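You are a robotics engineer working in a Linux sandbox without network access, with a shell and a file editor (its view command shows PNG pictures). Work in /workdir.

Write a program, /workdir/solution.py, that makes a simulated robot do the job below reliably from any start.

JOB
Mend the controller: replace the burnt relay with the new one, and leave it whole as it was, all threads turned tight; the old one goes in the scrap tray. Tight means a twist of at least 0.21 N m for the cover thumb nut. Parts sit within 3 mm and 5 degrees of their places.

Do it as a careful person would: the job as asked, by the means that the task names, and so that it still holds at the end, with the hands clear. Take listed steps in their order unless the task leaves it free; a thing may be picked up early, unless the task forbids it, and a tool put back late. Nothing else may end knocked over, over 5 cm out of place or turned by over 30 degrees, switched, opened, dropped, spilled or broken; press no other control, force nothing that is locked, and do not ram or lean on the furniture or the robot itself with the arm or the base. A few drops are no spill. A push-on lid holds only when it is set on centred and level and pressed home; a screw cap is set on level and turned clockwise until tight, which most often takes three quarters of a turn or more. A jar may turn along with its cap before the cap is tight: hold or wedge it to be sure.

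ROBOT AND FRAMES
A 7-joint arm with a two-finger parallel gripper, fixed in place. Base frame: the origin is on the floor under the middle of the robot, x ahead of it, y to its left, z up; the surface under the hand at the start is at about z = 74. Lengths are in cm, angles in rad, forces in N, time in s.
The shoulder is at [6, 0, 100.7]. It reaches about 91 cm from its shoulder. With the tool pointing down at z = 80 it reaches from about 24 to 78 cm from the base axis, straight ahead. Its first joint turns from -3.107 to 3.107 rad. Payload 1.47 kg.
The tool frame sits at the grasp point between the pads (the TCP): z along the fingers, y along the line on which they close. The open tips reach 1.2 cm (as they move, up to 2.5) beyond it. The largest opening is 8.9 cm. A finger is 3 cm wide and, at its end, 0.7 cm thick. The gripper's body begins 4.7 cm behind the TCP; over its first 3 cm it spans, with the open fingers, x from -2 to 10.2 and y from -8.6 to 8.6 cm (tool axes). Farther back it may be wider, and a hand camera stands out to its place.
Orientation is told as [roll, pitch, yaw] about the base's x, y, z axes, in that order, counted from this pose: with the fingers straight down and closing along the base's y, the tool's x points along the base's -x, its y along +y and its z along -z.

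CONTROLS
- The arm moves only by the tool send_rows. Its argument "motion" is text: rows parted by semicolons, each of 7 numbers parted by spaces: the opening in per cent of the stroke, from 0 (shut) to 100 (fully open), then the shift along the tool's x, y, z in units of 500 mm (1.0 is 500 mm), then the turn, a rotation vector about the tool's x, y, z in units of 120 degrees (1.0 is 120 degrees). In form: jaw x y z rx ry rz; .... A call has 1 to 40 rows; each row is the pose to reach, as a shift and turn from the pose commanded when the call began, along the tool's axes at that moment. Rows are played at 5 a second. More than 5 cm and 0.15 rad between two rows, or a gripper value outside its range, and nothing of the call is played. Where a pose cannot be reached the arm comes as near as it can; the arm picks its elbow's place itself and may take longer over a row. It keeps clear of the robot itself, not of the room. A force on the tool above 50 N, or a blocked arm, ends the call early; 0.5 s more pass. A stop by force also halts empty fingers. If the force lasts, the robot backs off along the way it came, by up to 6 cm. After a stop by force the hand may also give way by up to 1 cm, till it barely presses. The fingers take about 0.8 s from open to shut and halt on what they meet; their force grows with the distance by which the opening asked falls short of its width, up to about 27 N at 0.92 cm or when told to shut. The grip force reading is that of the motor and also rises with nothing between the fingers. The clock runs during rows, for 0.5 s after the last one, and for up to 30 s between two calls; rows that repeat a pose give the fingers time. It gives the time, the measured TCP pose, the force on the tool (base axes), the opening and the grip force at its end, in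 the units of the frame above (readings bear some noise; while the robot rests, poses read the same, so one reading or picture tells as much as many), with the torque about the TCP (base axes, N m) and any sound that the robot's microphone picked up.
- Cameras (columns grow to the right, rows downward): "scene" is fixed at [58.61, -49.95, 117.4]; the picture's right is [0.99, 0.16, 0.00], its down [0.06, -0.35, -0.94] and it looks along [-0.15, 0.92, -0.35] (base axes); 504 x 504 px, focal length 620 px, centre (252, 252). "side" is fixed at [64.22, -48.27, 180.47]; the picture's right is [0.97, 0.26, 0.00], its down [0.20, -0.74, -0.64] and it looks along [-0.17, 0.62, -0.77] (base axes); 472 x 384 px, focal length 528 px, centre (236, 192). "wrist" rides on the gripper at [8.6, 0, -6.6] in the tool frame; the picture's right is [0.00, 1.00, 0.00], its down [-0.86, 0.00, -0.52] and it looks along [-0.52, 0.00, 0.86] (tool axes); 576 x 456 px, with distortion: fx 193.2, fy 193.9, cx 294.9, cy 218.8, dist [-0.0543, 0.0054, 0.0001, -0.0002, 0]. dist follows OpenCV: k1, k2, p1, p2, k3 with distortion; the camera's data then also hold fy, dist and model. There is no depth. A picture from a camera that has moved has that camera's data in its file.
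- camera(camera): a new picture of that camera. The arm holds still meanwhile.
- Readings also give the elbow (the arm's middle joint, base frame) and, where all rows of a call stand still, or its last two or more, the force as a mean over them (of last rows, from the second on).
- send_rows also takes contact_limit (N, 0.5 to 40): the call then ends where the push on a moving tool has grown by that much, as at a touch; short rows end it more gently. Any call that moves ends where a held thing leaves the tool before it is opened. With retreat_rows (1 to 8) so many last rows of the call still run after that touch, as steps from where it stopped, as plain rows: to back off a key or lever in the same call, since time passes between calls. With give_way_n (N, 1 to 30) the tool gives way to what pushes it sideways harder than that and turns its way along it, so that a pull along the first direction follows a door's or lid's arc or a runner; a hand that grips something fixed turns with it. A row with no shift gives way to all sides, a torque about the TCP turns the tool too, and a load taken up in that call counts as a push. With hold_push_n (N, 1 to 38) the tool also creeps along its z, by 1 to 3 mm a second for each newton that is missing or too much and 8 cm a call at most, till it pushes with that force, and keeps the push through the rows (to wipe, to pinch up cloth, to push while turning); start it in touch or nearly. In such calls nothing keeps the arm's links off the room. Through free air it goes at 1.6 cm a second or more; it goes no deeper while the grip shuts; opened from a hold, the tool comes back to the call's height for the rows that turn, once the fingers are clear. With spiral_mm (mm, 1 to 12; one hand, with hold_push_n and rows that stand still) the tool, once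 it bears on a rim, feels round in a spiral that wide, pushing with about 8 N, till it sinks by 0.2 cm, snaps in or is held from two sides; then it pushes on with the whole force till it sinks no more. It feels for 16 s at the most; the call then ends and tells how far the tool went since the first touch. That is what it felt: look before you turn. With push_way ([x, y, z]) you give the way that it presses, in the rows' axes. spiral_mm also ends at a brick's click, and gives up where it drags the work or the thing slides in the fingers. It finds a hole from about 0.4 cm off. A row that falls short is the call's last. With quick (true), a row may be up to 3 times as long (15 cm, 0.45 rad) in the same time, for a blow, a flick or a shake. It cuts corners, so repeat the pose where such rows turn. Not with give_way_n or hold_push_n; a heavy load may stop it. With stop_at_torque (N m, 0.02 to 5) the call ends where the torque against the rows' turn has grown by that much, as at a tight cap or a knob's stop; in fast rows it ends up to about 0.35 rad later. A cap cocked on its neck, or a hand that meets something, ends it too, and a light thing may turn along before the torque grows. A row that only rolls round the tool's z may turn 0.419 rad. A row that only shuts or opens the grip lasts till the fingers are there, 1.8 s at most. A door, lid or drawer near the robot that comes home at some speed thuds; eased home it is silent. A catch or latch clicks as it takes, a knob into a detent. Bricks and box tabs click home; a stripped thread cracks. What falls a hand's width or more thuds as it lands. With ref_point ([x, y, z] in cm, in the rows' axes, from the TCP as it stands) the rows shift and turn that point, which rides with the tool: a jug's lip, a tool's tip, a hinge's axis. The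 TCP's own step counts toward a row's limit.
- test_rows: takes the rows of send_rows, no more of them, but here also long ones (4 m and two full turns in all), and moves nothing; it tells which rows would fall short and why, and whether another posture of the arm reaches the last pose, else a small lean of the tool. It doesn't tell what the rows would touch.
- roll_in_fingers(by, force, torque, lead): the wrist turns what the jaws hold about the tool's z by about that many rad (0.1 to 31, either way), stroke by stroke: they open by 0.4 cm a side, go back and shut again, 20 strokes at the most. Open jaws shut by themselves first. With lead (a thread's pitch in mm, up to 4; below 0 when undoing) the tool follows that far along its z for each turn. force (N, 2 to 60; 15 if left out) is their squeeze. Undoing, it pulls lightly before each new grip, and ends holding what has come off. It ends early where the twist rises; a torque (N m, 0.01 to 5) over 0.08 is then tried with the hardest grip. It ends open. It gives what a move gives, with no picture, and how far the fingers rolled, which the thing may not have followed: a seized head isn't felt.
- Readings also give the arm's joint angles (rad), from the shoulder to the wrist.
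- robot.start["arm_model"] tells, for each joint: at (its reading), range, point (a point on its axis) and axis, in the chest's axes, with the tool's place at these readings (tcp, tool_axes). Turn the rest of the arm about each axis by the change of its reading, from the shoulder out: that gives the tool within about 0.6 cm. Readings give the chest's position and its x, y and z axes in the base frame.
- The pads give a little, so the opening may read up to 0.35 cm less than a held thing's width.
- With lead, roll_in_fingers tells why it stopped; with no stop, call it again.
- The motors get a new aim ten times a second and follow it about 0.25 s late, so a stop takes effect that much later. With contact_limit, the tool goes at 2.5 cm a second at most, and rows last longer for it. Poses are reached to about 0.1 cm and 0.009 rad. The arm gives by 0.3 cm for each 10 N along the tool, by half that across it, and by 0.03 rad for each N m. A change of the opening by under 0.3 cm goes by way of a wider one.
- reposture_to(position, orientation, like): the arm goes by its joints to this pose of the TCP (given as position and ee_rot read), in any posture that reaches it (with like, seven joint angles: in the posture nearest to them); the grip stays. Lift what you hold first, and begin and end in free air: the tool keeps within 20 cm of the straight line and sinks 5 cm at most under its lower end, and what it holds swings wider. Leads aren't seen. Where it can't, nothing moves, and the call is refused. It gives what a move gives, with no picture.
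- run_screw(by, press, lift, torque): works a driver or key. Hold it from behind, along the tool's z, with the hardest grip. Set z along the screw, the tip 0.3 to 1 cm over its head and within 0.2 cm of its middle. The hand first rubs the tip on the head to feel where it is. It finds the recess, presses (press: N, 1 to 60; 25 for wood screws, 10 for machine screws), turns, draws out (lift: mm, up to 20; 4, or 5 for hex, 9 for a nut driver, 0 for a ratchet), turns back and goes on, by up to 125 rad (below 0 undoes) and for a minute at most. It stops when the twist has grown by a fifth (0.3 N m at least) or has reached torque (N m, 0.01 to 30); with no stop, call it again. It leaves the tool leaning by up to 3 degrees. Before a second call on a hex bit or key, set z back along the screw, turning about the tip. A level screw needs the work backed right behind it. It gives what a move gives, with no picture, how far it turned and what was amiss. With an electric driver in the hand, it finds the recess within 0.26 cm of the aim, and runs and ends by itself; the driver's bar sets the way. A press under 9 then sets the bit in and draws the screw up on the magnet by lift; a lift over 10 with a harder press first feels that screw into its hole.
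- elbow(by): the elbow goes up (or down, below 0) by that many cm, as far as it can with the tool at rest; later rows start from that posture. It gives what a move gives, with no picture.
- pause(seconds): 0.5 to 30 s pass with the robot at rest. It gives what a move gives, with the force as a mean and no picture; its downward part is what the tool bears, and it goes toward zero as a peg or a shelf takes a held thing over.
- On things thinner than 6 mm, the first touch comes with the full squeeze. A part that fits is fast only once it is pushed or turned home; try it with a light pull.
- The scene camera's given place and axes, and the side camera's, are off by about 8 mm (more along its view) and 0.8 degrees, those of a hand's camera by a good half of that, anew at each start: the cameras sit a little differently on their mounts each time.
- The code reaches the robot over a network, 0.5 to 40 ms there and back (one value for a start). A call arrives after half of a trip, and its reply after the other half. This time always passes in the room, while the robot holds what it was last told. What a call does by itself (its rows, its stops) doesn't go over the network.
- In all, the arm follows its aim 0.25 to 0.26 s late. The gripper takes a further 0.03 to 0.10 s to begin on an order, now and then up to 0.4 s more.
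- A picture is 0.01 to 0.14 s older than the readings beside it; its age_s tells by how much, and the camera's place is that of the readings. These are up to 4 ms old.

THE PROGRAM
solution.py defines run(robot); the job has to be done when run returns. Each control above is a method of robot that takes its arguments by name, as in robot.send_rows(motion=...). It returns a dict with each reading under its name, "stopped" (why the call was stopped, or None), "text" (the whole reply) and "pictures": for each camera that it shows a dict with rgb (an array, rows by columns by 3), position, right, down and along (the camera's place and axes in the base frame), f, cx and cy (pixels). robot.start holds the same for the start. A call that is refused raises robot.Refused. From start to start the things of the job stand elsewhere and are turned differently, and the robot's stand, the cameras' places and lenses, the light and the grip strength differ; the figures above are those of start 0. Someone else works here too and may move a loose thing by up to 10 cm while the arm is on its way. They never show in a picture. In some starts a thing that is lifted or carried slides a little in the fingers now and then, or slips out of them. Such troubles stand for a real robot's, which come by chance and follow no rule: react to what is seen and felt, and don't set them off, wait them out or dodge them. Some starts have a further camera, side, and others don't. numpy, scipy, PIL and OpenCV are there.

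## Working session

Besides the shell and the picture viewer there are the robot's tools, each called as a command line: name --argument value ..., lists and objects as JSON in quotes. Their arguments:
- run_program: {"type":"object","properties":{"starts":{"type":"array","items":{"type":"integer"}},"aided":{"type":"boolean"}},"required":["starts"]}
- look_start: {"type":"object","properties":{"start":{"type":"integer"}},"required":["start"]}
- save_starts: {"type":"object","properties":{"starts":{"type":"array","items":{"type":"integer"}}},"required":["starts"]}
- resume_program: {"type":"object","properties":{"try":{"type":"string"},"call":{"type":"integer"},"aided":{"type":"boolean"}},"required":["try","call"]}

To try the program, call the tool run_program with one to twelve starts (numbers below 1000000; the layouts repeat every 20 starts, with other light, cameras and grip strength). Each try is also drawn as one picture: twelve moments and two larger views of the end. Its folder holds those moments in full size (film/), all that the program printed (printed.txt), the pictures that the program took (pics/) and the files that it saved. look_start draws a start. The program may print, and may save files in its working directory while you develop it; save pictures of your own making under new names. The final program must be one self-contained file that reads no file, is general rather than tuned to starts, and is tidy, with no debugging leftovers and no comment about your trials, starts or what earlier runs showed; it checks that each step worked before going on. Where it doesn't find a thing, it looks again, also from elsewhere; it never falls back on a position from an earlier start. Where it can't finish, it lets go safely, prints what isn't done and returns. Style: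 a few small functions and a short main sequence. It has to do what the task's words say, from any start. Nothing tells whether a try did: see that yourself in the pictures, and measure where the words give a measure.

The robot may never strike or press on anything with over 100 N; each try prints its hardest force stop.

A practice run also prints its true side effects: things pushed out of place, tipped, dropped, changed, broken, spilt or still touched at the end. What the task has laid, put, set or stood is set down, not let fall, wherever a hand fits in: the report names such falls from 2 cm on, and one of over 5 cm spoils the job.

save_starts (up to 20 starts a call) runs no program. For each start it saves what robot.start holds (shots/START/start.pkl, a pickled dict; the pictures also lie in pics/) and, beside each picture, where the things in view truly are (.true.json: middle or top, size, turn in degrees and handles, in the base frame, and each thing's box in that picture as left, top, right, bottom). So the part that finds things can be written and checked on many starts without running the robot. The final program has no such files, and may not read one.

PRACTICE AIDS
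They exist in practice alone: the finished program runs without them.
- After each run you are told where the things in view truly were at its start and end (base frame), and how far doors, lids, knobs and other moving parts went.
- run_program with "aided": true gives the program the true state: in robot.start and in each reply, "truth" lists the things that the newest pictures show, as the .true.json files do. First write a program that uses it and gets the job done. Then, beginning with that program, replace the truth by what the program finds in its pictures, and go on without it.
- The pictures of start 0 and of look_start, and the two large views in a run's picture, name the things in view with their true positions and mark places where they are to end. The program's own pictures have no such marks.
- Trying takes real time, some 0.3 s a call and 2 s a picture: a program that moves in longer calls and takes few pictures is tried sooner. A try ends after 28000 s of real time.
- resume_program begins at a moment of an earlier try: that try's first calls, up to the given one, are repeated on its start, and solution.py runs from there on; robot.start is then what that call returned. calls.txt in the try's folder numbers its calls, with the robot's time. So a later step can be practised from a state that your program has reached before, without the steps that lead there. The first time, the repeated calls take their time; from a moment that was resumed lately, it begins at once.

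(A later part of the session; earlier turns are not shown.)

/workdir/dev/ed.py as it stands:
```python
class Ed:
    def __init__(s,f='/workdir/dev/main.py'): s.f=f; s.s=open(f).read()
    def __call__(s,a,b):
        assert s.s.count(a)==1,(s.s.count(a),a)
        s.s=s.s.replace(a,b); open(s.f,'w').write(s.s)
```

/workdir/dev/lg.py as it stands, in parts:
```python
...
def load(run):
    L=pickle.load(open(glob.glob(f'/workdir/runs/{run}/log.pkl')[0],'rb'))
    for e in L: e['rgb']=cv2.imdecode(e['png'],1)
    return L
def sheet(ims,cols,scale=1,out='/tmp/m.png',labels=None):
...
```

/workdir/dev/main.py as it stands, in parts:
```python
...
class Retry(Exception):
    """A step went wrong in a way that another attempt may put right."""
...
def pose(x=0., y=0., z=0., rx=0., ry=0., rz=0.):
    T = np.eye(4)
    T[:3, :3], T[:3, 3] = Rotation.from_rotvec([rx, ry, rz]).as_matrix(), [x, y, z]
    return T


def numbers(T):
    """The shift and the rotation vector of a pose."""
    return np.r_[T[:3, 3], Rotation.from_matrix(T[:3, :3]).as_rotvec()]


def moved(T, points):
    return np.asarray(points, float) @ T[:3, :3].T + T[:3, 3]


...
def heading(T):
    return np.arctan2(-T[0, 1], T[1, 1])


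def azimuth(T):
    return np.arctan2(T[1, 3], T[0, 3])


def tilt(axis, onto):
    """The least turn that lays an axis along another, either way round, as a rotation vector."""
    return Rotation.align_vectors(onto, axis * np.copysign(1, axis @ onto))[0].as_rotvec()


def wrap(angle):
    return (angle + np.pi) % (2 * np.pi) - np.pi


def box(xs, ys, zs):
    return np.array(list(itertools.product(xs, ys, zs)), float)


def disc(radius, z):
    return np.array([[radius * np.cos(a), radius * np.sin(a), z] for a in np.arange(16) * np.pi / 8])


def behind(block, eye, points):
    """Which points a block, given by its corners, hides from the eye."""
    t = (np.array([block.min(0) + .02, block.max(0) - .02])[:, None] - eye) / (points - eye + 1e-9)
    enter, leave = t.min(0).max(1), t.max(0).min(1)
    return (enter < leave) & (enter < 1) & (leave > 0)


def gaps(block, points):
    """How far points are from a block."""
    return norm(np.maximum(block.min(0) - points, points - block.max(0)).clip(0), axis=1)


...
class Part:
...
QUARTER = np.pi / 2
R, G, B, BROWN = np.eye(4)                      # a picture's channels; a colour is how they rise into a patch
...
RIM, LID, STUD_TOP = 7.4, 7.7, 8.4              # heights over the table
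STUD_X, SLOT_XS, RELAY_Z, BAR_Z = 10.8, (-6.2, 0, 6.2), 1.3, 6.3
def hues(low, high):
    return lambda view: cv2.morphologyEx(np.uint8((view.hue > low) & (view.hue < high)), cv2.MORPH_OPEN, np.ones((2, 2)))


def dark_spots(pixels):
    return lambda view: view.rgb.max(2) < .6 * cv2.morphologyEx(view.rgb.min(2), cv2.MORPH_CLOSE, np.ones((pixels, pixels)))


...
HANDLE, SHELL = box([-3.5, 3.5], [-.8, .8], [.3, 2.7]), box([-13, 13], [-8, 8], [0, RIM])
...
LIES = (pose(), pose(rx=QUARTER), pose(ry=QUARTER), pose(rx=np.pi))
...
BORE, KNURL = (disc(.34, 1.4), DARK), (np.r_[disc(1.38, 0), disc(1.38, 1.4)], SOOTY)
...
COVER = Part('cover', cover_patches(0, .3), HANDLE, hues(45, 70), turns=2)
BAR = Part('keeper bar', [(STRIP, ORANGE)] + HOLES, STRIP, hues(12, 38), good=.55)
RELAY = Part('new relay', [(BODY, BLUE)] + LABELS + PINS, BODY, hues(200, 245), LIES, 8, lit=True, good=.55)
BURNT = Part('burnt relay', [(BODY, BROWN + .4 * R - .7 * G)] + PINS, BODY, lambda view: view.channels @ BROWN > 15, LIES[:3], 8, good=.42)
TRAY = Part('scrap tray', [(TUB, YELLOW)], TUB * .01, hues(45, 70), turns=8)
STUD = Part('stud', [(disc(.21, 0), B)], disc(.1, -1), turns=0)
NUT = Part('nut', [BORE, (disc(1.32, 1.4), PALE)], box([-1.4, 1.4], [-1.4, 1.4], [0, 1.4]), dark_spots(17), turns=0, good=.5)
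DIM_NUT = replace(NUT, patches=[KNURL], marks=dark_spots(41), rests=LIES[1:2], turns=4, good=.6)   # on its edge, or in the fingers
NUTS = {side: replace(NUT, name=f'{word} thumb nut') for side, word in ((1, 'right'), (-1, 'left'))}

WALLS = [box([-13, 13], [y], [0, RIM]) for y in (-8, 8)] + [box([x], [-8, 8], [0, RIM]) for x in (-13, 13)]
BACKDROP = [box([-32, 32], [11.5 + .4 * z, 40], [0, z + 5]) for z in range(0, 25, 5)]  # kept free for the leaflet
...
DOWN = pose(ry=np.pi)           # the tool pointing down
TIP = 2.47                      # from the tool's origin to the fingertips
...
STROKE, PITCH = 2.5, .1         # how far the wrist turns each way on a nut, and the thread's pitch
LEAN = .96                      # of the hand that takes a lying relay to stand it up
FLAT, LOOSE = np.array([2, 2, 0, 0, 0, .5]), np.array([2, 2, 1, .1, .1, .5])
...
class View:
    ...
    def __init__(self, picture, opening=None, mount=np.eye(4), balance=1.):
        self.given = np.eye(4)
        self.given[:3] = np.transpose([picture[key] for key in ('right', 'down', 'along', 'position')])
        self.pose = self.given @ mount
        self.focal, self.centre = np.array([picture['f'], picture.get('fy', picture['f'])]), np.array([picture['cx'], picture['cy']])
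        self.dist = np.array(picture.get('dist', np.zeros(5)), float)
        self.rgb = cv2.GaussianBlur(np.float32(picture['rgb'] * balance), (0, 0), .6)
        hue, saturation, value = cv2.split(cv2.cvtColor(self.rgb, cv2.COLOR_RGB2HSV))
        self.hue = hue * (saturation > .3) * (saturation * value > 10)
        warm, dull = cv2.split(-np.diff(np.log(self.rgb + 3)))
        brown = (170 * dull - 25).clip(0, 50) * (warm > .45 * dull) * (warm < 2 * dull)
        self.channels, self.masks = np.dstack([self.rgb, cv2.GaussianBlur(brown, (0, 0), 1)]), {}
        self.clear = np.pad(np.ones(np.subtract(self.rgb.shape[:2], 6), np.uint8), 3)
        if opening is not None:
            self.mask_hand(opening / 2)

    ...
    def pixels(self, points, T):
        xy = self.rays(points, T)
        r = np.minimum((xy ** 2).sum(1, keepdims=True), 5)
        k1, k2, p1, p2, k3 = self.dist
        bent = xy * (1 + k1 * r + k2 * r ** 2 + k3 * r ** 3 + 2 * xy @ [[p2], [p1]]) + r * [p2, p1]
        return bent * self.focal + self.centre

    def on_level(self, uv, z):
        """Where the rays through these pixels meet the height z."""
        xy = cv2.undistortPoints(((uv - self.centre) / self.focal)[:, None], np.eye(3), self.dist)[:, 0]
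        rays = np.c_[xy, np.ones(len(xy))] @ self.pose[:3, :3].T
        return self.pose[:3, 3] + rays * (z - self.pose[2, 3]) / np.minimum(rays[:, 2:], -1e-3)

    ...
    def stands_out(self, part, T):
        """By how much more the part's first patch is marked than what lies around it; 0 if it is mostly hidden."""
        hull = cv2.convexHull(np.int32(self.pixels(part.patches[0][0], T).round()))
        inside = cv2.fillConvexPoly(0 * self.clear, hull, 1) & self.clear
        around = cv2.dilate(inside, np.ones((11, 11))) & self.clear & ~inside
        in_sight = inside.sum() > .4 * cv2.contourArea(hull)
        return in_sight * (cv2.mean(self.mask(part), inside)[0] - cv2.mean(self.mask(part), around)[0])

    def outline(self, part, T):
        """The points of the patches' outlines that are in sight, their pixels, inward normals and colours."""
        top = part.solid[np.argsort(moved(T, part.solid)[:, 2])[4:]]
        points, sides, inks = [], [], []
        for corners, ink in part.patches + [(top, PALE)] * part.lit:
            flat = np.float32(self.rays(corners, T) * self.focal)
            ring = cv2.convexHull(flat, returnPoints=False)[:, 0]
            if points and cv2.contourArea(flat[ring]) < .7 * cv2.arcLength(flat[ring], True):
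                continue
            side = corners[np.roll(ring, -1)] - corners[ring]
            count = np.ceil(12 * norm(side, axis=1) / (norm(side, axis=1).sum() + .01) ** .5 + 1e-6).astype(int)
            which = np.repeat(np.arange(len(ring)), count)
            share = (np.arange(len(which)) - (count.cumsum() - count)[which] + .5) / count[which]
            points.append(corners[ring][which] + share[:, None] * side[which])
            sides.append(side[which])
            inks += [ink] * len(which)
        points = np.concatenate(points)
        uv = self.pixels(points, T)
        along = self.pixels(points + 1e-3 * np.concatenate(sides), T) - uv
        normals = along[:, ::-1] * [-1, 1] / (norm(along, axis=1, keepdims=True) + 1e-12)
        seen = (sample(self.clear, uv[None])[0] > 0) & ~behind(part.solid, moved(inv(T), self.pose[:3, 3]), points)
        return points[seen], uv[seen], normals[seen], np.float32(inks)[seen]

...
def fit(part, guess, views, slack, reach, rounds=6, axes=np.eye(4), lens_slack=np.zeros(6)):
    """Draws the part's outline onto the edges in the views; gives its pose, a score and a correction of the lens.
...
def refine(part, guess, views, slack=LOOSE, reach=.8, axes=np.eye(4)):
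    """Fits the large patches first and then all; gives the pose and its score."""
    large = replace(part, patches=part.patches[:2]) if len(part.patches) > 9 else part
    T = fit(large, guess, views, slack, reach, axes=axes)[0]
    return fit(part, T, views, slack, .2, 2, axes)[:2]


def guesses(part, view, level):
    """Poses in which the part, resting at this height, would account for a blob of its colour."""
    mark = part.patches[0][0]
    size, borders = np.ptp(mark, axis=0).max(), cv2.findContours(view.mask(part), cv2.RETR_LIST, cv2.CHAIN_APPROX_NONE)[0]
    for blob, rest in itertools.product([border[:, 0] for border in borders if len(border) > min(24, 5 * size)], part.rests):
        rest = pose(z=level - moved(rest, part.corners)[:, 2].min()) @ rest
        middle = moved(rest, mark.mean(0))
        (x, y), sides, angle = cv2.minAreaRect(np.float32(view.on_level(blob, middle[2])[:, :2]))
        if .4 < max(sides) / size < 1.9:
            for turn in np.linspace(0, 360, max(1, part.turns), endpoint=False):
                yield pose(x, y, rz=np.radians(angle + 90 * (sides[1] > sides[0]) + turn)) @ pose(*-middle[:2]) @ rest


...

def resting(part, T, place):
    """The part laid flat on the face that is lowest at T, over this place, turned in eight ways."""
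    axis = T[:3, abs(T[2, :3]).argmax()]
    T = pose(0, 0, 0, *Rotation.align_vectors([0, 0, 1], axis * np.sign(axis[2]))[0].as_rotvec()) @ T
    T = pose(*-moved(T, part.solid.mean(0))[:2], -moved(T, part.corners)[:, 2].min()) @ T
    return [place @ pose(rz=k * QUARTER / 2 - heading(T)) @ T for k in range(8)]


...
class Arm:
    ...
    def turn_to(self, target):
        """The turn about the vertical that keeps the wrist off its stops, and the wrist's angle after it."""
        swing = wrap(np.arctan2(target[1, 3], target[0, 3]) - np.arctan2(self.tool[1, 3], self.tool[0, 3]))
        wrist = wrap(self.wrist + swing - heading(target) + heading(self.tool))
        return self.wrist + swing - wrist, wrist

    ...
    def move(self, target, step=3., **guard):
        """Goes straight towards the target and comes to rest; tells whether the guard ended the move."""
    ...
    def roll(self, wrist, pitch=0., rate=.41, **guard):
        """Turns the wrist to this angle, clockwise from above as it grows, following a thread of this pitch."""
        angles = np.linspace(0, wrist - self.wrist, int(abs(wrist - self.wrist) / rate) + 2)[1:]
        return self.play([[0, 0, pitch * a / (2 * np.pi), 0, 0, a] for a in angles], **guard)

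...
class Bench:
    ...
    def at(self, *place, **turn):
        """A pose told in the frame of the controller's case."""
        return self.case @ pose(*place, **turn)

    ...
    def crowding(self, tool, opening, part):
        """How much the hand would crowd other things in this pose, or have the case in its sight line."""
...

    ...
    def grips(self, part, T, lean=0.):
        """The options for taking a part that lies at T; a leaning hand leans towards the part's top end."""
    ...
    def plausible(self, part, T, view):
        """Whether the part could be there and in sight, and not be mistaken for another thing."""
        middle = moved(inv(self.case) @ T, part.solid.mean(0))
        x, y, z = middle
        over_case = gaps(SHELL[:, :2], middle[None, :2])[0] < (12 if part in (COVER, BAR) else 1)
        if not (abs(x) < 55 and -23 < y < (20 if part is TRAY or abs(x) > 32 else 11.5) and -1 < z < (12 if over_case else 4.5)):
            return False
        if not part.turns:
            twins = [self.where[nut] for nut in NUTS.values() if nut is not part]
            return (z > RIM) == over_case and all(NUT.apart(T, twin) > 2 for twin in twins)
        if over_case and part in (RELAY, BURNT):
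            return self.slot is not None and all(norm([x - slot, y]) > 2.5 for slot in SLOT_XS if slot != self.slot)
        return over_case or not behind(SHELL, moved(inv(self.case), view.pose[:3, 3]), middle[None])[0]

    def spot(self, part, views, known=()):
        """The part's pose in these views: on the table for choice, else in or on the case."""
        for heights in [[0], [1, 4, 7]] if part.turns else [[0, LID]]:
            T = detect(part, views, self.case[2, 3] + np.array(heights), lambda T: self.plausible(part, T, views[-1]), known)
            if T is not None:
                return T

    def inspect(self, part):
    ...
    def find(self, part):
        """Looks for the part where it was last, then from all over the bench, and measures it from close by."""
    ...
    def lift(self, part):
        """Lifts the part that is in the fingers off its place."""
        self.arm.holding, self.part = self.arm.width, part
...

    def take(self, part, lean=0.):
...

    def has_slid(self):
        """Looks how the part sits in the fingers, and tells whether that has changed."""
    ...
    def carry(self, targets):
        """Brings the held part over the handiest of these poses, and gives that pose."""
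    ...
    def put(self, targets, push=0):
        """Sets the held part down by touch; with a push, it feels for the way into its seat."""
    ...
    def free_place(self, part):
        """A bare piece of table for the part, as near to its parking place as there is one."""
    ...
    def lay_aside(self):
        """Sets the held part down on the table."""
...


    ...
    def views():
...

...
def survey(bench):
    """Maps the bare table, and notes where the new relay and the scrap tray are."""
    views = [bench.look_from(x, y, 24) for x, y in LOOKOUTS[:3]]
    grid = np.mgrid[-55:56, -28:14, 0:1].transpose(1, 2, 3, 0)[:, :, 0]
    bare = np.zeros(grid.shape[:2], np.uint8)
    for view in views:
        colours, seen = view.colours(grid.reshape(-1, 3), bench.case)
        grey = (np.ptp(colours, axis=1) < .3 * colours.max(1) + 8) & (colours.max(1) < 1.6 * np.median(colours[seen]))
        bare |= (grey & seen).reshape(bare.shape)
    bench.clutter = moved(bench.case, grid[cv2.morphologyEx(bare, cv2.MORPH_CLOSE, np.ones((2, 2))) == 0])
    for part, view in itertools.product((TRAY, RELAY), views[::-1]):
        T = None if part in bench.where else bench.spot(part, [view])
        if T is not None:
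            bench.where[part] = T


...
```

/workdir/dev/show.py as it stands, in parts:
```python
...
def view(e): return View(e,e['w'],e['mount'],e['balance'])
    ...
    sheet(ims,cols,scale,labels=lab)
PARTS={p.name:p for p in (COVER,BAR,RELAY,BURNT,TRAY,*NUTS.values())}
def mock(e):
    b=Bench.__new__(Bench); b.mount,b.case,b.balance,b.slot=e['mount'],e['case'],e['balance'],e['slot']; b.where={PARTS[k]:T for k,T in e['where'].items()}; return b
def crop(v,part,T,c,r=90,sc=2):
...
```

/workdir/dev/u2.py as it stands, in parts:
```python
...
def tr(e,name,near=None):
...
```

```bash
cd /workdir/dev; export OMP_NUM_THREADS=1; python - <<'E'
from ed import Ed; sub=Ed()
s=sub.s
a=s.index("        hull = cv2.convexHull(np.int32(self.pixels(part.patches[0][0], T).round()))"); b=s.index("    def outline(self, part, T):")
sub(s[a:b],'''        hull = cv2.convexHull(np.int32(self.pixels(part.patches[0][0], T).round().clip(-999, 999)))
        left, top = (hull.min((0, 1)) - 5).clip(0, np.subtract(self.clear.shape[::-1], 1))
        right, bottom = (hull.max((0, 1)) + 6).clip(1)
        clear, mask = self.clear[top:bottom, left:right], self.mask(part)[top:bottom, left:right]
        inside = cv2.fillConvexPoly(0 * clear, hull - np.int32([left, top]), 1) & clear
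        around = cv2.dilate(inside, np.ones((11, 11))) & clear & ~inside
        return (inside.sum() > .4 * cv2.contourArea(hull)) * (cv2.mean(mask, inside)[0] - cv2.mean(mask, around)[0])

''')
sub("(warm < 2 * dull)","(warm < 2 * dull) * (warm + dull < 1.1)")
sub(".01, hues(45, 70)",".01, hues(41, 70)")
s=sub.s
a=s.index("def guesses("); b=s.index("def resting(")
sub(s[a:b],'''def guesses(part, view, levels):
    """Poses in which the part, resting at one of these heights, would account for a blob of its marks."""
    mark = part.patches[0][0]
    size, borders = np.ptp(mark, axis=0).max(), cv2.findContours(view.mask(part), cv2.RETR_LIST, cv2.CHAIN_APPROX_NONE)[0]
    for level, rest in itertools.product(levels, part.rests):
        rest = pose(z=level - moved(rest, part.corners)[:, 2].min()) @ rest
        middle = moved(rest, mark.mean(0))
        for blob in (border[:, 0] for border in borders if len(border) > min(24, 5 * size)):
            (x, y), sides, angle = cv2.minAreaRect(np.float32(view.on_level(blob, middle[2])[:, :2]))
            for turn in np.linspace(0, 360, max(1, part.turns), endpoint=False) if .4 < max(sides) / size < 1.9 else ():
                yield pose(x, y, rz=np.radians(angle + 90 * (sides[1] > sides[0]) + turn)) @ pose(*-middle[:2]) @ rest


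def detect(part, views, levels, allowed, known=(), slack=FLAT):
    """The best pose of the part in these views, or None. It is taken to lie as guessed unless it clearly does not."""
    def marked(T):
        return np.mean([view.stands_out(part, T) for view in views])

    reach = min(2, .3 * np.ptp(part.corners, axis=0).max())
    starts = sorted(filter(allowed, guesses(part, views[-1], levels)), key=marked)[-32:]
    rough = sorted((fit(part, T, views, slack, reach, 4)[:2] for T in starts), key=lambda found: found[1] + .5 * marked(found[0]))
    found = [(None, 0)]
    for start, (slack, malus) in itertools.product([T for T, _ in rough[-6:]] + list(known), ((FLAT, 0), (LOOSE, .08))):
        T, score = refine(part, start, views, slack, reach)
        if score - malus > part.good and marked(T) > .3 and allowed(T):
            found.append((T, score - malus + .5 * marked(T)))
    return max(found, key=lambda found: found[1])[0]


''')
sub('''        for heights in [[0], [1, 4, 7]] if part.turns else [[0, LID]]:
            T = detect(part, views, self.case[2, 3] + np.array(heights), lambda T: self.plausible(part, T, views[-1]), known)
            if T is not None:
                return T
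''','''        tumbles = Rotation.random(120, 0).as_rotvec() * (.17 if part in LONG else 1)
        askew = replace(part, rests=[pose(0, 0, 0, *turn) for turn in tumbles], turns=min(part.turns, 2))
        searches = [(part, [0], FLAT), (askew, np.arange(0, 8, 1.5), LOOSE)] if part.turns else [(NUT, [0, LID], FLAT), (DIM_NUT, [0, LID], FLAT)]
        for look, heights, slack in searches:
            T = detect(look, views, self.case[2, 3] + np.array(heights), lambda T: self.plausible(part, T, views[-1]), known, slack)
            if T is not None:
                return T
''')
sub("WALLS = [box","LONG = (COVER, BAR)\n\nWALLS = [box")
sub.s=sub.s.replace("part in (COVER, BAR)","part in LONG"); sub("LONG = (COVER, BAR)\n","LONG = COVER, BAR\n")
sub("NUTS = {side: replace(NUT, name=f'{word} thumb nut') for side, word in ((1, 'right'), (-1, 'left'))}\n\n","NUTS = {side: replace(NUT, name=f'{word} thumb nut') for side, word in ((1, 'right'), (-1, 'left'))}\n")
sub("return self.slot is not None and all(","return self.slot is not None and z > 2 and all(")
E
cat > a.py <<'E'
from show import *
L=load('013_start16'); ims=[];lab=[]
for idx in ([36],[37,38],[40,41],[43],[44,45],[47],[48,49],[50,51],[39],[42]):
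    e=L[idx[-1]]; b=mock(e); V=[view(L[i]) for i in idx]; t=tr(e,'burnt relay') or t
    t0=time.time();T=b.spot(BURNT,V)
    if T is not None:
        c=moved(T,[0,0,2.5]); print(f'{idx} {refine(BURNT,T,V,reach=.2)[1]:.2f}',c-t["centre"],np.array([v.stands_out(BURNT,T) for v in V]),np.degrees(np.arccos(T[2,2])).round(),round(time.time()-t0,1))
        ims.append(crop(V[-1],BURNT,T,c,60)); lab.append(idx)
    else: print(idx,time.time()-t0)
L=load('013_start6')
for i in range(108,126):
    e=L[i]; b=mock(e); V=[view(e)]; t0=time.time(); T=b.spot(NUTS[-1],V)
    if T is not None:
        c=moved(T,[0,0,.7]); t=tr(e,'cover thumb nut',c); print(i,c-t['centre'] if t else None,T[2,2].round(2),round(refine(DIM_NUT,T,V,reach=.2)[1],2),round(V[0].stands_out(DIM_NUT,T),2),round(time.time()-t0,1))
        ims.append(crop(V[-1],DIM_NUT,T,c,60)); lab.append(i)
sheet(ims,8,1,labels=lab)
E
python a.py
```

```text
[36] 0.55 [-0.327 -0.989 -2.264] [0.496] 0.0 0.9
[37, 38] 0.70 [-34.22   15.921  -3.459] [0.225 0.484] 92.0 1.1
[40, 41] 5.547193765640259
[43] 0.49 [-1.145  0.113 -2.264] [0.503] nan 0.6
[44, 45] 0.70 [-0.075  0.062  0.419] [0.887 0.59 ] 105.0 13.6
[47] 0.69 [ 12.678 -23.299  -2.264] [0.522] nan 0.8
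[48, 49] 6.137938499450684
[50, 51] 0.51 [ 0.012 -0.343  0.499] [0.672 0.634] 72.0 7.5
[39] 0.81 [-37.127  18.246  -3.094] [0.484] 90.0 0.5
[42] 4.0146825313568115
108 [-0.088 -0.063  0.002] 1.0 0.75 0.72 0.5
109 [-0.094 -0.037  0.002] 1.0 0.75 0.73 0.3
111 [ 13.984 -11.43   -7.698] 1.0 0.25 0.1 0.3
112 [ 1.884 -3.219 -6.998] 0.0 0.73 0.34 0.6
114 [-0.033  0.102  0.002] 0.0 0.93 0.52 0.5
115 [1.212 0.063 7.702] 0.0 0.78 0.48 0.5
116 [-32.791  17.854   0.002] 0.0 0.53 0.32 0.5
119 [0.052 0.039 0.002] 0.0 0.87 0.67 0.4
120 [  1.807 -16.144  -6.998] 0.0 0.8 0.53 0.6
121 [  2.603 -15.494  -6.998] 0.0 0.48 0.32 0.3
122 [-0.049  0.028  0.002] 0.0 0.99 0.54 0.4
123 [14.161 -5.54  -6.998] 0.0 0.83 0.59 0.5
124 [  3.545 -15.426  -6.998] 0.0 0.7 0.36 0.4
125 [ 8.533 -9.486 -6.998] 0.0 0.99 0.33 0.5/workdir/dev/a.py:7: RuntimeWarning: invalid value encountered in arccos
  c=moved(T,[0,0,2.5]); print(f'{idx} {refine(BURNT,T,V,reach=.2)[1]:.2f}',c-t["centre"],np.array([v.stands_out(BURNT,T) for v in V]),np.degrees(np.arccos(T[2,2])).round(),round(time.time()-t0,1))
```

View /tmp/m.png

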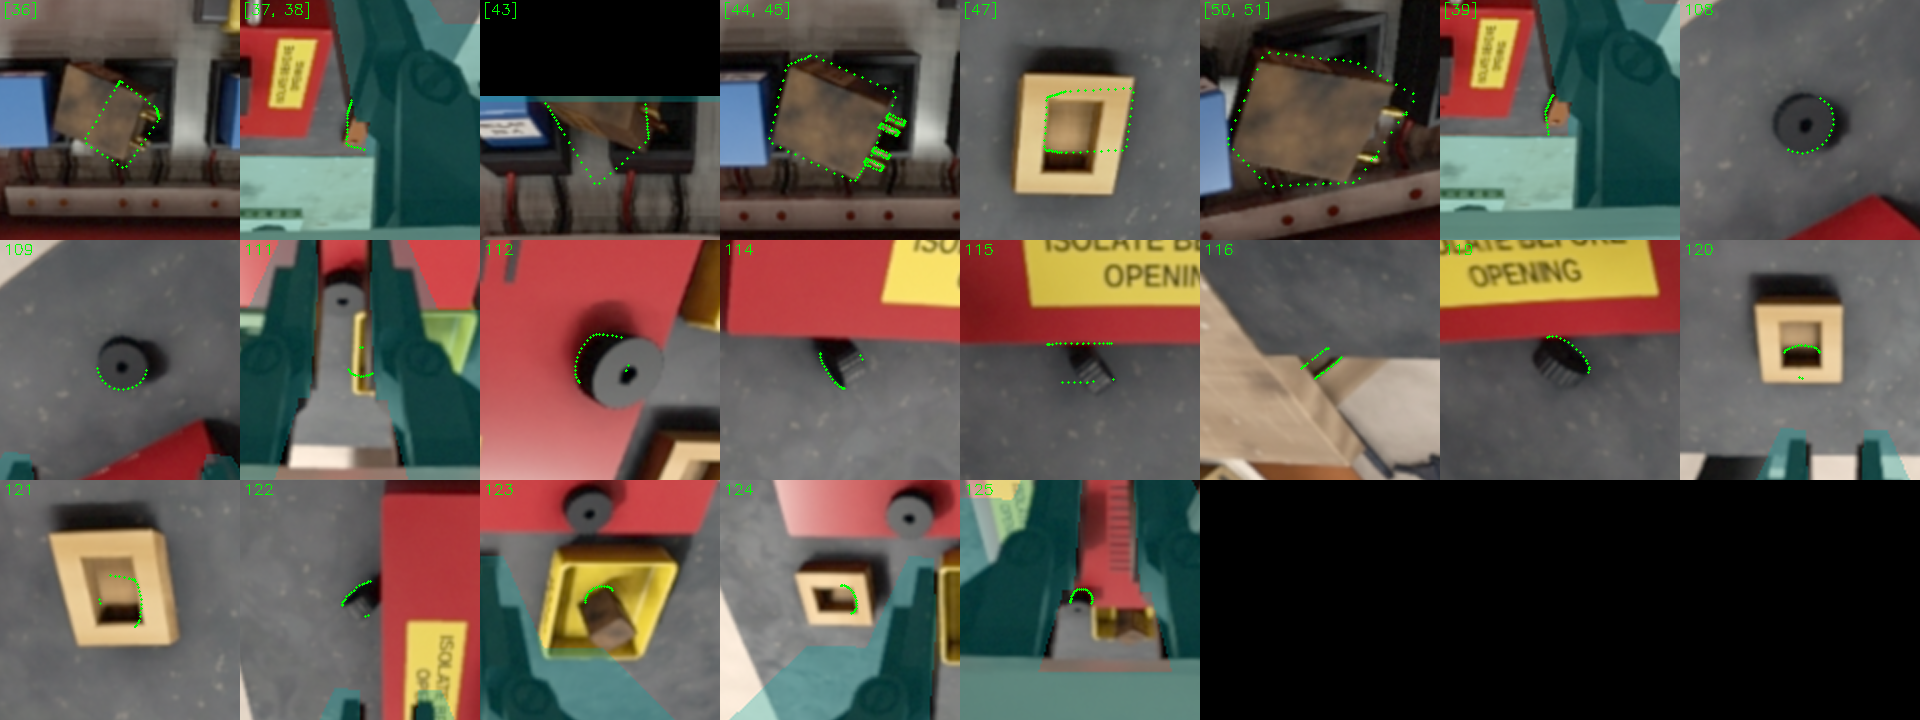

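```bash
cd /workdir/dev; export OMP_NUM_THREADS=1; python - <<'E'
from ed import Ed; sub=Ed()
def between(a,b,new):
    s=sub.s; i=s.index(a); j=s.index(b,i); sub(s[i:j],new)
sub("DIM_NUT = replace(NUT, patches=[KNURL], marks=dark_spots(41), rests=LIES[1:2], turns=4, good=.6)   # on its edge, or in the fingers",
    "DIM_NUT = Part('nut on its edge, or in the fingers', [KNURL], disc(.1, .7), dark_spots(41), LIES[1:2], 4)")
sub('''    return lambda view: view.rgb.max(2) < .6 * cv2.morphologyEx(view.rgb.min(2), cv2.MORPH_CLOSE, np.ones((pixels, pixels)))
''','''    def marks(view):
        around = cv2.morphologyEx(view.rgb.min(2), cv2.MORPH_CLOSE, np.ones((pixels, pixels)))
        return (view.rgb.max(2) < .6 * around) & (view.channels @ BROWN < 15)
    return marks
''')
sub('''    def apart(self, A, B):''','''    def look(self, T):
        """What the part looks like in this pose."""
        return self if self.turns or abs(T[2, 2]) > .7 else DIM_NUT

    def apart(self, A, B):''')
sub('''def hand_points(opening):''','''def upright(tool):
    return pose(*tool[:3, 3], rz=heading(tool)) @ DOWN


def hand_points(opening):''')
between("def resting(","# ---------------------------------------------------------------- moving",'''def resting(part, T, place, righting=.35):
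    """The part set down on this place in eight headings, tilted from T towards lying flat by that much at most."""
    turn = tilt(T[:3, abs(T[2, :3]).argmax()], [0, 0, 1])
    T = pose(0, 0, 0, *turn * righting / max(righting, norm(turn), 1e-9)) @ T
    T = pose(*-moved(T, part.solid.mean(0))[:2], -moved(T, part.corners)[:, 2].min()) @ T
    return [place @ pose(rz=k * QUARTER / 2 - heading(T)) @ T for k in range(8)]


''')
sub('''        self.wrist = self.joints[6]
''','''        self.wrist = self.joints[6]
        if self.tool[2, 2] < -.95:
            self.twist = self.wrist - azimuth(self.tool) + heading(self.tool)
''')
sub("self.robot, self.holding = robot, 0     # the width of what is held\n","self.robot, self.holding = robot, 0     # the width of what is held\n        self.twist = 0.                         # the wrist's angle when the hand stands upright and faces outwards\n")
between("    def turn_to(self, target):","    def move(self",'''    def turn_to(self, target):
        """The turn about the vertical that keeps the wrist off its stops, and the upright wrist's angle after it."""
        now, wrist = (wrap(self.twist + azimuth(T) - heading(T)) for T in (self.tool, target))
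        return wrap(azimuth(target) - azimuth(self.tool)) + now - wrist, wrist

    def path(self, target, step, angle=.14):
        """Poses from here to the target. A leaning hand stands upright while it makes a wide turn."""
        turn = self.turn_to(target)[0]
        stops = [np.r_[T[:3, 3], heading(self.tool) + by, numbers(inv(upright(T)) @ T)[3:]] for T, by in ((self.tool, 0), (target, turn))]
        if abs(turn) > .3:
            stops[1:1] = [stop * [1, 1, 1, 1, 0, 0, 0] for stop in stops if norm(stop[4:]) > .2]
        legs = [np.linspace(a, b, int(max(norm((b - a)[:3]) / step, norm((b - a)[3:], 1) / angle)) + 2)[1:] for a, b in zip(stops, stops[1:])]
        return [pose(*p[:3], rz=p[3]) @ DOWN @ pose(0, 0, 0, *p[4:]) for p in np.concatenate([stops[:1]] + legs)]

''')
sub("abs(self.turn_to(target)[1]) < 2.8 and","abs(self.turn_to(target)[1]) < 3.05 and")
sub("for T in (arm.tool, target))\n","for T in (arm.tool, upright(target), target))\n")
sub('''            outwards = max(0, tool[:2, 2] @ tool[:2, 3] / norm(tool[:2, 3]))    # would straighten the wrist
            return self.crowding(tool, width + 1.6, part) + extra + 2 * outwards + .03 * np.abs(self.arm.turn_to(tool)).sum()
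''','''            turn, wrist = np.abs(self.arm.turn_to(tool))
            outwards = tool[:2, 2] @ tool[:2, 3] / norm(tool[:2, 3])        # the wrist leans best to the side
            return self.crowding(tool, width + 1.6, part) + extra + 2 * abs(outwards - .15) + .03 * (turn + wrist) + max(0, wrist - 2.6)
''')
between("    def grips(self","    def spot(self",'''    def grips(self, part, T, lean=0.):
        """The options for taking a part that lies at T; a leaning hand leans towards the part's top end."""
        size = np.ptp(part.solid, axis=0)

        def grip(y, z, offset):
            axes = np.transpose([np.cross(y, z), y, z])
            half = abs(z @ T[:3, :3]) @ size / 2
            placed = pose(*moved(T, part.solid.mean(0)), *Rotation.from_matrix(axes).as_rotvec())
            return placed @ pose(offset, 0, min(max(.35, 2.4 - half), half - .17) - TIP)

        if not part.turns:
            on_edge = abs(T[2, 2]) < .7
            for angle, offset in itertools.product(np.arange(36) * np.pi / 18, (0, .9)[int(on_edge):]):
                y = self.at(rz=angle)[:3, 1]
                yield grip(y, DOWN[:3, 2], offset), size[0] + .3 * on_edge, abs(y @ T[:3, 2]) + offset
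            return
        for across, sign in itertools.product((1,) if part in LONG else (0, 1), (1, -1)):
            y = sign * T[:3, across]
            z = -T[:3, 2] * np.sign(T[2, 2]) if part in LONG else y * y[2] - [0, 0, 1]
            if abs(y[2]) < .72 or part in LONG:
                tool = grip(y, z / norm(z), 1.5 * (part is BAR))
                if not lean:
                    yield tool, size[across], .4 * (across != 1) + 2 * abs(y[2])
                elif tool[:3, 0] @ T[:3, 2] < .5:
                    yield pose(z=self.case[2, 3] + 3 - tool[2, 3]) @ tool @ pose(-1.8, ry=lean), size[across], 0

    def plausible(self, part, T, view, flat):
        """Whether the part could be there and in sight, and not be mistaken for another thing."""
        middle = moved(inv(self.case) @ T, part.solid.mean(0))
        x, y, z = middle
        over_case = gaps(SHELL[:, :2], middle[None, :2])[0] < (12 if part in LONG else .5)
        if not (abs(x) < 50 and -22 < y < (20 if part is TRAY or abs(x) > 32 else 11.5) and -1 < z < (12 if over_case else 4.5)):
            return False
        if part in LONG:
            return True
        rivals = [(other.solid, inv(S) @ self.case) for other, S in self.where.items() if other not in (part, TRAY)]
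        if part is not TRAY and any(gaps(block, moved(S, [middle]))[0] < 1 for block, S in rivals):
            return False
        if not over_case:
            return not behind(SHELL, moved(inv(self.case), view.pose[:3, 3]), middle[None])[0]
        if not part.turns:
            return z > RIM
        return not flat and self.slot is not None and all(norm([x - slot, y]) > 2.5 for slot in SLOT_XS if slot != self.slot)

''')
sub("lambda T: self.plausible(part, T, views[-1]), known, slack)","lambda T: self.plausible(part, T, views[-1], look is part), known, slack)")
sub("tumbles = Rotation.random(120, 0).as_rotvec() *","tumbles = TUMBLES *")
sub("TUB = np.r_","TUMBLES = Rotation.from_quat(np.random.default_rng(0).normal(size=(120, 4))).as_rotvec()\nTUB = np.r_")
sub("hover = pose(*grip[:2, 3], grip[2, 3] + 6, rz=heading(grip)) @ DOWN","hover = pose(z=6) @ upright(grip)")
sub("seen, score = refine(part, T, [self.look()], FLAT * [1, 1, 0, 0, 0, .02], .4)","seen, score = refine(part.look(T), T, [self.look()], FLAT * [1, 1, 0, 0, 0, .02], .4)")
between("        if abs(arm.width - width) > .35:","    def lift(self",'''        held, size = inv(arm.tool) @ T, np.ptp(part.solid, axis=0)
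        across = np.argmin(abs(size - arm.width) - .3 * abs(held[1, :3]))
        if abs(size[across] - arm.width) > .35 or abs(held[1, across]) < .25:
            raise Retry(f'the fingers missed the {part.name}')
        x, _, z = moved(held, part.solid.mean(0))
        self.held = pose(x, 0, z, *tilt(held[:3, across], [0, 1, 0])) @ pose(*-moved(held, part.solid.mean(0))) @ held

''')
between("        part, tool, view = self.part, self.arm.tool, self.look()","    def carry(self",'''        part, tool, view = self.part, self.arm.tool, self.look()
        long, look, before = part in LONG, part if part.turns else DIM_NUT, tool @ self.held
        slack = np.array([1, .1, 1, .005, .2 if part.turns else .02, .02])
        slides = box((0, -2.5, 2.5, -5, 5) if long else [0], (0, .7, 1.4), (0, -.25, .25) if part.turns else [0])
        kept, score = refine(look, before, [view], slack * [.03, .3, .03, 1, .02, 1], .15, tool)
        fits = [refine(look, tool @ pose(x, 0, z, ry=turn) @ self.held, [view], slack, 1.5 if long else .6, tool) for x, z, turn in slides]
        slid, better = max(fits, key=lambda found: found[1])
        self.scores = score, better
        if better > max(score + .15, look.good):
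            kept = slid
        if long or part.apart(kept, before) > .25:
            self.held = inv(tool) @ kept
        return part.apart(kept, before) > .25

''')
sub('''        """Sets the held part down on the table."""
        part, place = self.part, self.free_place(self.part)
        self.put([place] if part in LONG else resting(part, self.arm.tool @ self.held, place))
''','''        """Sets the held part down on the table; a nut that is held on its edge, at a lean from which it falls flat."""
        part, place = self.part, self.free_place(self.part)
        if part in LONG:
            self.put([place @ pose(z=.8, rx=np.pi) if self.held[2, 2] > 0 else place])
        elif not part.turns and abs(self.held[0, 2]) > .7:
            self.put(resting(part, DOWN @ pose(ry=.8) @ self.held, place, 0))
        else:
            self.put(resting(part, DOWN @ self.held, place))
''')
sub("targets = resting(BURNT, bench.arm.tool @ bench.held, tray","targets = resting(BURNT, DOWN @ bench.held, tray")
sub('''    place = bench.free_place(RELAY)
    bench.take(RELAY)
    poses = resting(RELAY, bench.arm.tool @ bench.held, place)
''','''    place, lies_flat = bench.free_place(RELAY), abs(bench.where[RELAY][2, :3]).max() > .95
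    bench.take(RELAY)
    if not lies_flat:
        return bench.lay_aside()
    poses = resting(RELAY, DOWN @ bench.held, place)
''')
sub("bench.put(resting(RELAY, bench.arm.tool @ pose(ry=-QUARTER) @ bench.held, place))","bench.put(resting(RELAY, DOWN @ pose(ry=LEAN - QUARTER) @ bench.held, place))")
sub('''    for _ in range(3):
        if bench.find(RELAY)[2, 2] > .8:
            break
''','''    for _ in range(4):
        T = bench.find(RELAY)
        if T[2, 2] > .95 and T[2, 3] < bench.case[2, 3] + 1:
            break
''')
sub("home = pose(*bench.at(bench.slot, 0, RELAY_Z + 5 + TIP)[:3, 3], rz=heading(arm.tool)) @ DOWN","home = pose(*bench.at(bench.slot, 0, RELAY_Z + 5 + TIP)[:3, 3], rz=heading(arm.tool)) @ DOWN ")
sub("@ DOWN \n","@ DOWN\n")
between("    bench.take(nut)\n    for tries","        arm.roll(-STROKE)\n",'''    bench.take(nut)
    for _ in range(3):
        if abs(bench.held[2, 2]) < .99 or norm(bench.held[:2, 3]) > .3:
            bench.lay_aside()
            bench.take(nut)
    held = bench.held
    for tries in range(4):
        bench.carry(resting(nut, DOWN @ held, stud))
        if abs(held[2, 2]) < .99 or nut.apart(held, bench.held) > .25:
            raise Retry(f'the {nut.name} does not sit well in the fingers')
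''')
E
python a.py 2>&1 | grep -v Warn
cat > b.py <<'E'
from show import *
D=pickle.load(open('/tmp/nuts.pkl','rb')); out=[]
for s,i,e in D:
    b=mock(e); v=view(e); b.look=lambda:v; b.arm=type('A',(),{})(); b.arm.tool=tool(e); b.part=PARTS[e['part']]
    t=tr(e,'cover thumb nut',e['p']); r=[]
    for d in ([0,0,0],[0,0,-.5],[.4,0,0],[-.4,0,0]):
        T=pose(*t['centre'],rz=heading(tool(e)))@pose(z=-.7+e['case'][2,3]-74); H=inv(tool(e))@T; H[1,3]=0
        b.held=pose(*d)@H; r+=[b.has_slid(),*b.scores]
    out.append(r)
out=np.array(out); print(out.mean(0).round(2)); print(out.min(0).round(2)); print(out.max(0).round(2))
E
python b.py
```

```text
  c=moved(T,[0,0,2.5]); print(f'{idx} {refine(BURNT,T,V,reach=.2)[1]:.2f}',c-t["centre"],np.array([v.stands_out(BURNT,T) for v in V]),np.degrees(np.arccos(T[2,2])).round(),round(time.time()-t0,1))
[36] 0.43 [ 12.44  -23.364  -3.394] [0.38] 90.0 0.9
[37, 38] 0.53 [-0.082 -0.141  0.101] [0.837 0.694] 107.0 10.7
[40, 41] 7.007355213165283
[43] 0.45 [ 13.588 -23.195  -3.394] [0.402] 90.0 1.1
[44, 45] 0.69 [-0.073  0.064  0.422] [0.887 0.593] 105.0 15.3
[47] 0.69 [ 12.678 -23.299  -2.264] [0.522] nan 0.6
[48, 49] 0.41 [ 13.453 -23.362  -2.946] [0.424 0.353] 56.0 7.5
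[50, 51] 0.52 [0.    0.003 1.168] [0.527 0.646] 67.0 9.4
[39] 0.62 [-36.268  17.555  -2.264] [0.397] 0.0 0.6
[42] 4.459428071975708
108 [-0.088 -0.063  0.002] 1.0 0.74 0.72 0.4
109 [-0.094 -0.037  0.002] 1.0 0.69 0.73 0.2
111 [ 13.984 -11.43   -7.698] 1.0 0.13 0.1 0.3
113 [-8.278 -8.265 -0.018] 0.0 0.98 0.72 0.8
115 [ 0.492  0.582 -0.018] 0.0 0.64 0.58 0.7
116 [  4.767 -11.22   -7.018] 0.0 0.62 0.4 0.9
121 [ 0.089 -0.039 -0.018] 0.0 0.89 0.73 0.7
122 [  3.239 -20.043  -7.018] 0.0 0.9 0.49 0.6
123 [ 0.601  0.621 -0.018] 0.0 0.67 0.62 0.6
124 [  5.392 -11.913  -7.018] 0.0 0.69 0.54 0.6
[0.07 0.68 0.74 0.98 0.18 0.74 0.98 0.19 0.74 0.98 0.14 0.74]
[0.   0.45 0.51 0.   0.06 0.51 0.   0.06 0.51 0.   0.05 0.51]
[1.   0.87 0.88 1.   0.29 0.87 1.   0.42 0.88 1.   0.23 0.87]
```

```bash
cd /workdir/dev; export OMP_NUM_THREADS=1; python - <<'E'
from ed import Ed; sub=Ed()
sub("STUD = Part(","HOLDER = Part('wooden holder', [(BLOCK, R - B)], BLOCK, hues(20, 42), turns=1, good=.5)\nSTUD = Part(")
sub("TUMBLES = Rot","BLOCK = box([-3, 3], [-3, 3], [0, 2.2])\nTUMBLES = Rot")
sub("itertools.product((TRAY, RELAY), views[::-1])","itertools.product((TRAY, RELAY, HOLDER), views[::-1])")
sub("if part is not TRAY and any(gaps","if (part is BURNT or not part.turns) and any(gaps")
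sub2=Ed('show.py'); sub2("(COVER,BAR,RELAY,","(COVER,HOLDER,BAR,RELAY,")
E
cat > b.py <<'E'
from show import *
ims=[];lab=[]
for s in [0,2,3,4,5,6,7,8,9,13,16,18]:
    L=load(f'013_start{s}'); es=[e for e in L if e['tag'].startswith('survey')]
    for e in es[::-1]:
        b=mock(e); v=view(e); t0=time.time(); T=b.spot(HOLDER,[v])
        if T is not None: break
    if T is not None: ims.append(crop(v,HOLDER,T,T[:3,3],50)); print(s,numbers(inv(b.case)@T).round(1),round(refine(HOLDER,T,[v],reach=.2)[1],2),round(v.stands_out(HOLDER,T),2),round(time.time()-t0,1))
L=load('013_start6')
for i in (113,114,116,119,122,124):
    e=L[i]; b=mock(e); v=view(e); T=b.spot(NUTS[-1],[v]); c=T[:3,3] if T is not None else tr(e,'cover thumb nut',b.at(-4,-10)[:3,3])['centre']
    ims.append(crop(v,DIM_NUT,T,c,50)); v.rgb=v.mask(DIM_NUT)[...,None]*np.float32([255,255,255]); ims.append(crop(v,DIM_NUT,T,c,50))
sheet(ims,8,1)
E
python b.py
```

```text
0 [23.5 -8.5  0.   0.   0.   1.6] 0.95 0.81 0.3
2 [23.5 -8.6  0.  -0.  -0.  -3.1] 0.91 0.85 0.1
3 [23.5 -8.6 -0.   0.   0.   3.1] 0.9 0.82 0.3
4 [23.5 -8.6  0.  -0.  -0.  -3.1] 0.86 0.82 0.2
5 [23.5 -8.6  0.   0.   0.   1.6] 0.94 0.88 0.1
6 [23.5 -8.5 -0.  -0.  -0.  -3.1] 0.91 0.84 0.2
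7 [23.4 -8.4  0.   0.   0.   1.6] 0.88 0.85 0.2
8 [23.5 -8.1  0.8  0.3 -0.2  1.5] 0.96 0.84 0.2
9 [23.5 -8.6  0.  -0.  -0.  -3.1] 0.93 0.86 0.1
13 [23.5 -8.3  0.4  0.2 -0.2  1.5] 0.96 0.84 0.2
16 [23.5 -8.6  0.  -0.  -0.  -3.1] 0.96 0.78 0.2
18 [ 24.6 -12.5   0.9   0.2  -0.2   1.5] 0.96 0.83 0.1
```

View /tmp/m.png

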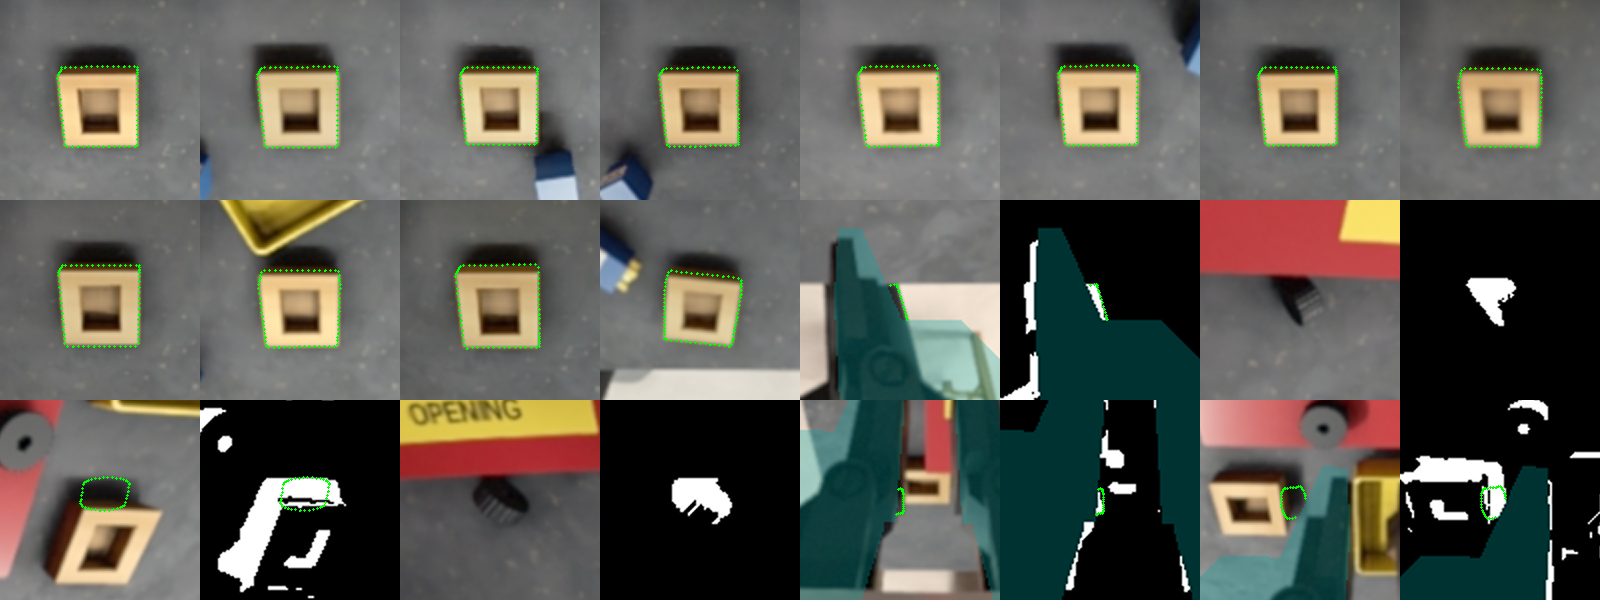

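```bash
cd /workdir/dev; export OMP_NUM_THREADS=1; python - <<'E'
from ed import Ed; sub=Ed()
sub("return (inside.sum() > .4 * cv2.contourArea(hull)) * (","return (inside.sum() > (.4 if part.span > 10 else .75) * cv2.contourArea(hull)) * (")
sub("    def look(self, T):\n        \"\"\"What","    @cached_property\n    def span(self):\n        return np.ptp(self.corners, axis=0).max()\n\n    def look(self, T):\n        \"\"\"What")
sub("    @property\n    def corners","    @cached_property\n    def corners")
sub("from dataclasses import dataclass, replace\n","from dataclasses import dataclass, replace\nfrom functools import cached_property\n")
sub("reach = min(2, .3 * np.ptp(part.corners, axis=0).max())","reach = min(2, .3 * part.span)")
E
cat > b.py <<'E'
from show import *
L=load('013_start6');ims=[]
e=L[121]; b=mock(e); T0=b.spot(NUTS[-1],[view(e)]); print(numbers(inv(b.case)@T0),tr(e,'cover thumb nut',T0[:3,3]))
for i in range(114,130):
    e=L[i]; v=view(e); T,sc=refine(DIM_NUT,T0,[v],FLAT,.5); S=b.spot(NUTS[-1],[v])
    print(i,round(sc,2),round(v.stands_out(DIM_NUT,T),2),round(NUT.apart(T,T0),2),b.plausible(NUTS[-1],T,v,False),S is not None and round(norm(moved(S,[0,0,.7])-moved(T0,[0,0,.7])),1))
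    ims.append(crop(v,DIM_NUT,T,T0[:3,3],25,4))
sheet(ims,8,1)
E
python b.py
```

```text
[ 23.307 -10.363   1.538   0.055   2.199   2.203] {'name': 'cover thumb nut', 'centre': [51.9, 38.3, 82.4], 'size': [2.8, 2.8, 1.4], 'yaw': -153.0, 'tilt': 0, 'foot_top_z': [81.7, 83.1]}
114 0.12 -0.0 0.13 True False
115 0.38 0.25 0.45 True 28.0
116 0.36 0.2 0.47 True 5.4
117 0.0 0.0 0.0 False False
118 0.0 0.0 0.0 True False
119 0.49 0.44 0.36 True False
120 0.49 0.21 0.28 True False
121 0.62 0.32 0.2 True 0.0
122 0.42 0.07 0.32 True False
123 0.38 0.38 0.44 True 27.9
124 0.34 0.19 0.33 True 5.2
125 0.0 0.0 0.0 False False
126 0.57 0.09 1.41 True False
127 0.55 0.48 0.36 True False
128 0.46 0.42 0.3 True 1.4
129 0.0 0.0 0.0 True False
```

View /tmp/m.png

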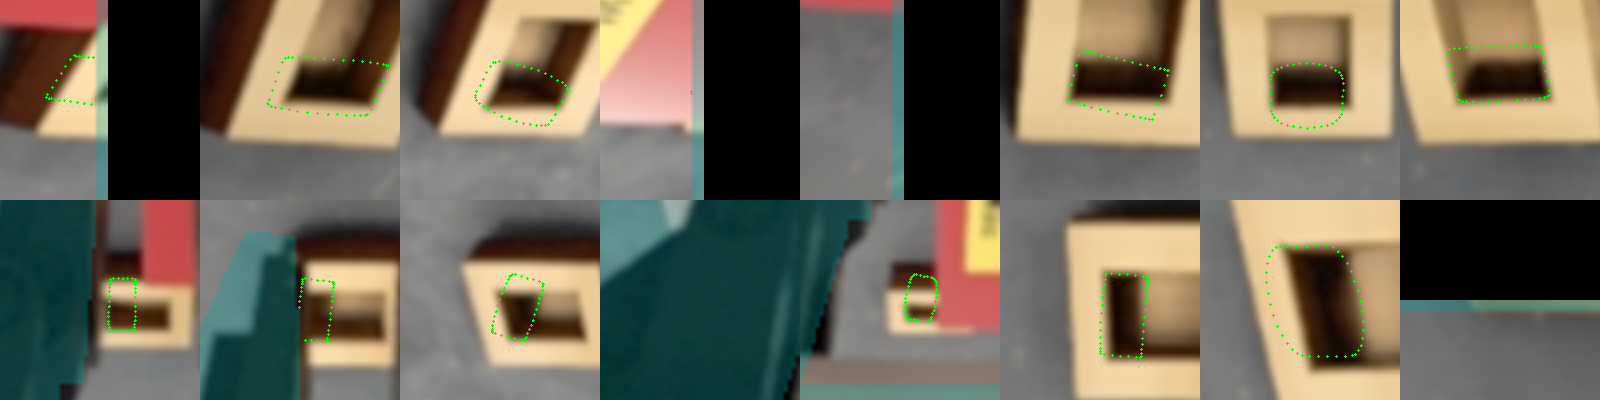

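```bash
cd /workdir/dev; export OMP_NUM_THREADS=1; python - <<'E'
from ed import Ed; sub=Ed('show.py')
sub("for k,T in e['where'].items()}; return b","for k,T in e['where'].items()}; b.where.setdefault(HOLDER,b.at(23.5,-8.5)); return b")
sub=Ed('b.py'); sub("e=L[121]","e=L[115]")
E
python b.py
```

```text
[-4.621 -8.188  1.38   1.571  0.01   0.01 ] {'name': 'cover thumb nut', 'centre': [34.1, 42.3, 75.4], 'size': [2.8, 2.8, 1.4], 'yaw': -100.0, 'tilt': 90, 'foot_top_z': [73.6, 77.2]}
114 0.62 0.36 0.09 True False
115 0.64 0.58 0.01 True 0.0
116 0.16 0.0 0.28 False False
117 0.03 0.0 0.26 False False
118 0.45 0.27 0.21 True False
119 0.61 0.57 0.1 True False
120 0.24 0.0 0.65 False False
121 0.57 0.0 0.46 True False
122 0.65 0.42 0.12 True False
123 0.67 0.62 0.12 True 0.1
124 0.17 0.0 0.31 False False
125 0.03 0.0 0.21 False False
126 0.72 0.49 0.51 True False
127 0.0 0.0 0.0 True False
128 0.0 0.0 0.0 False False
129 0.0 0.0 0.0 True False
```

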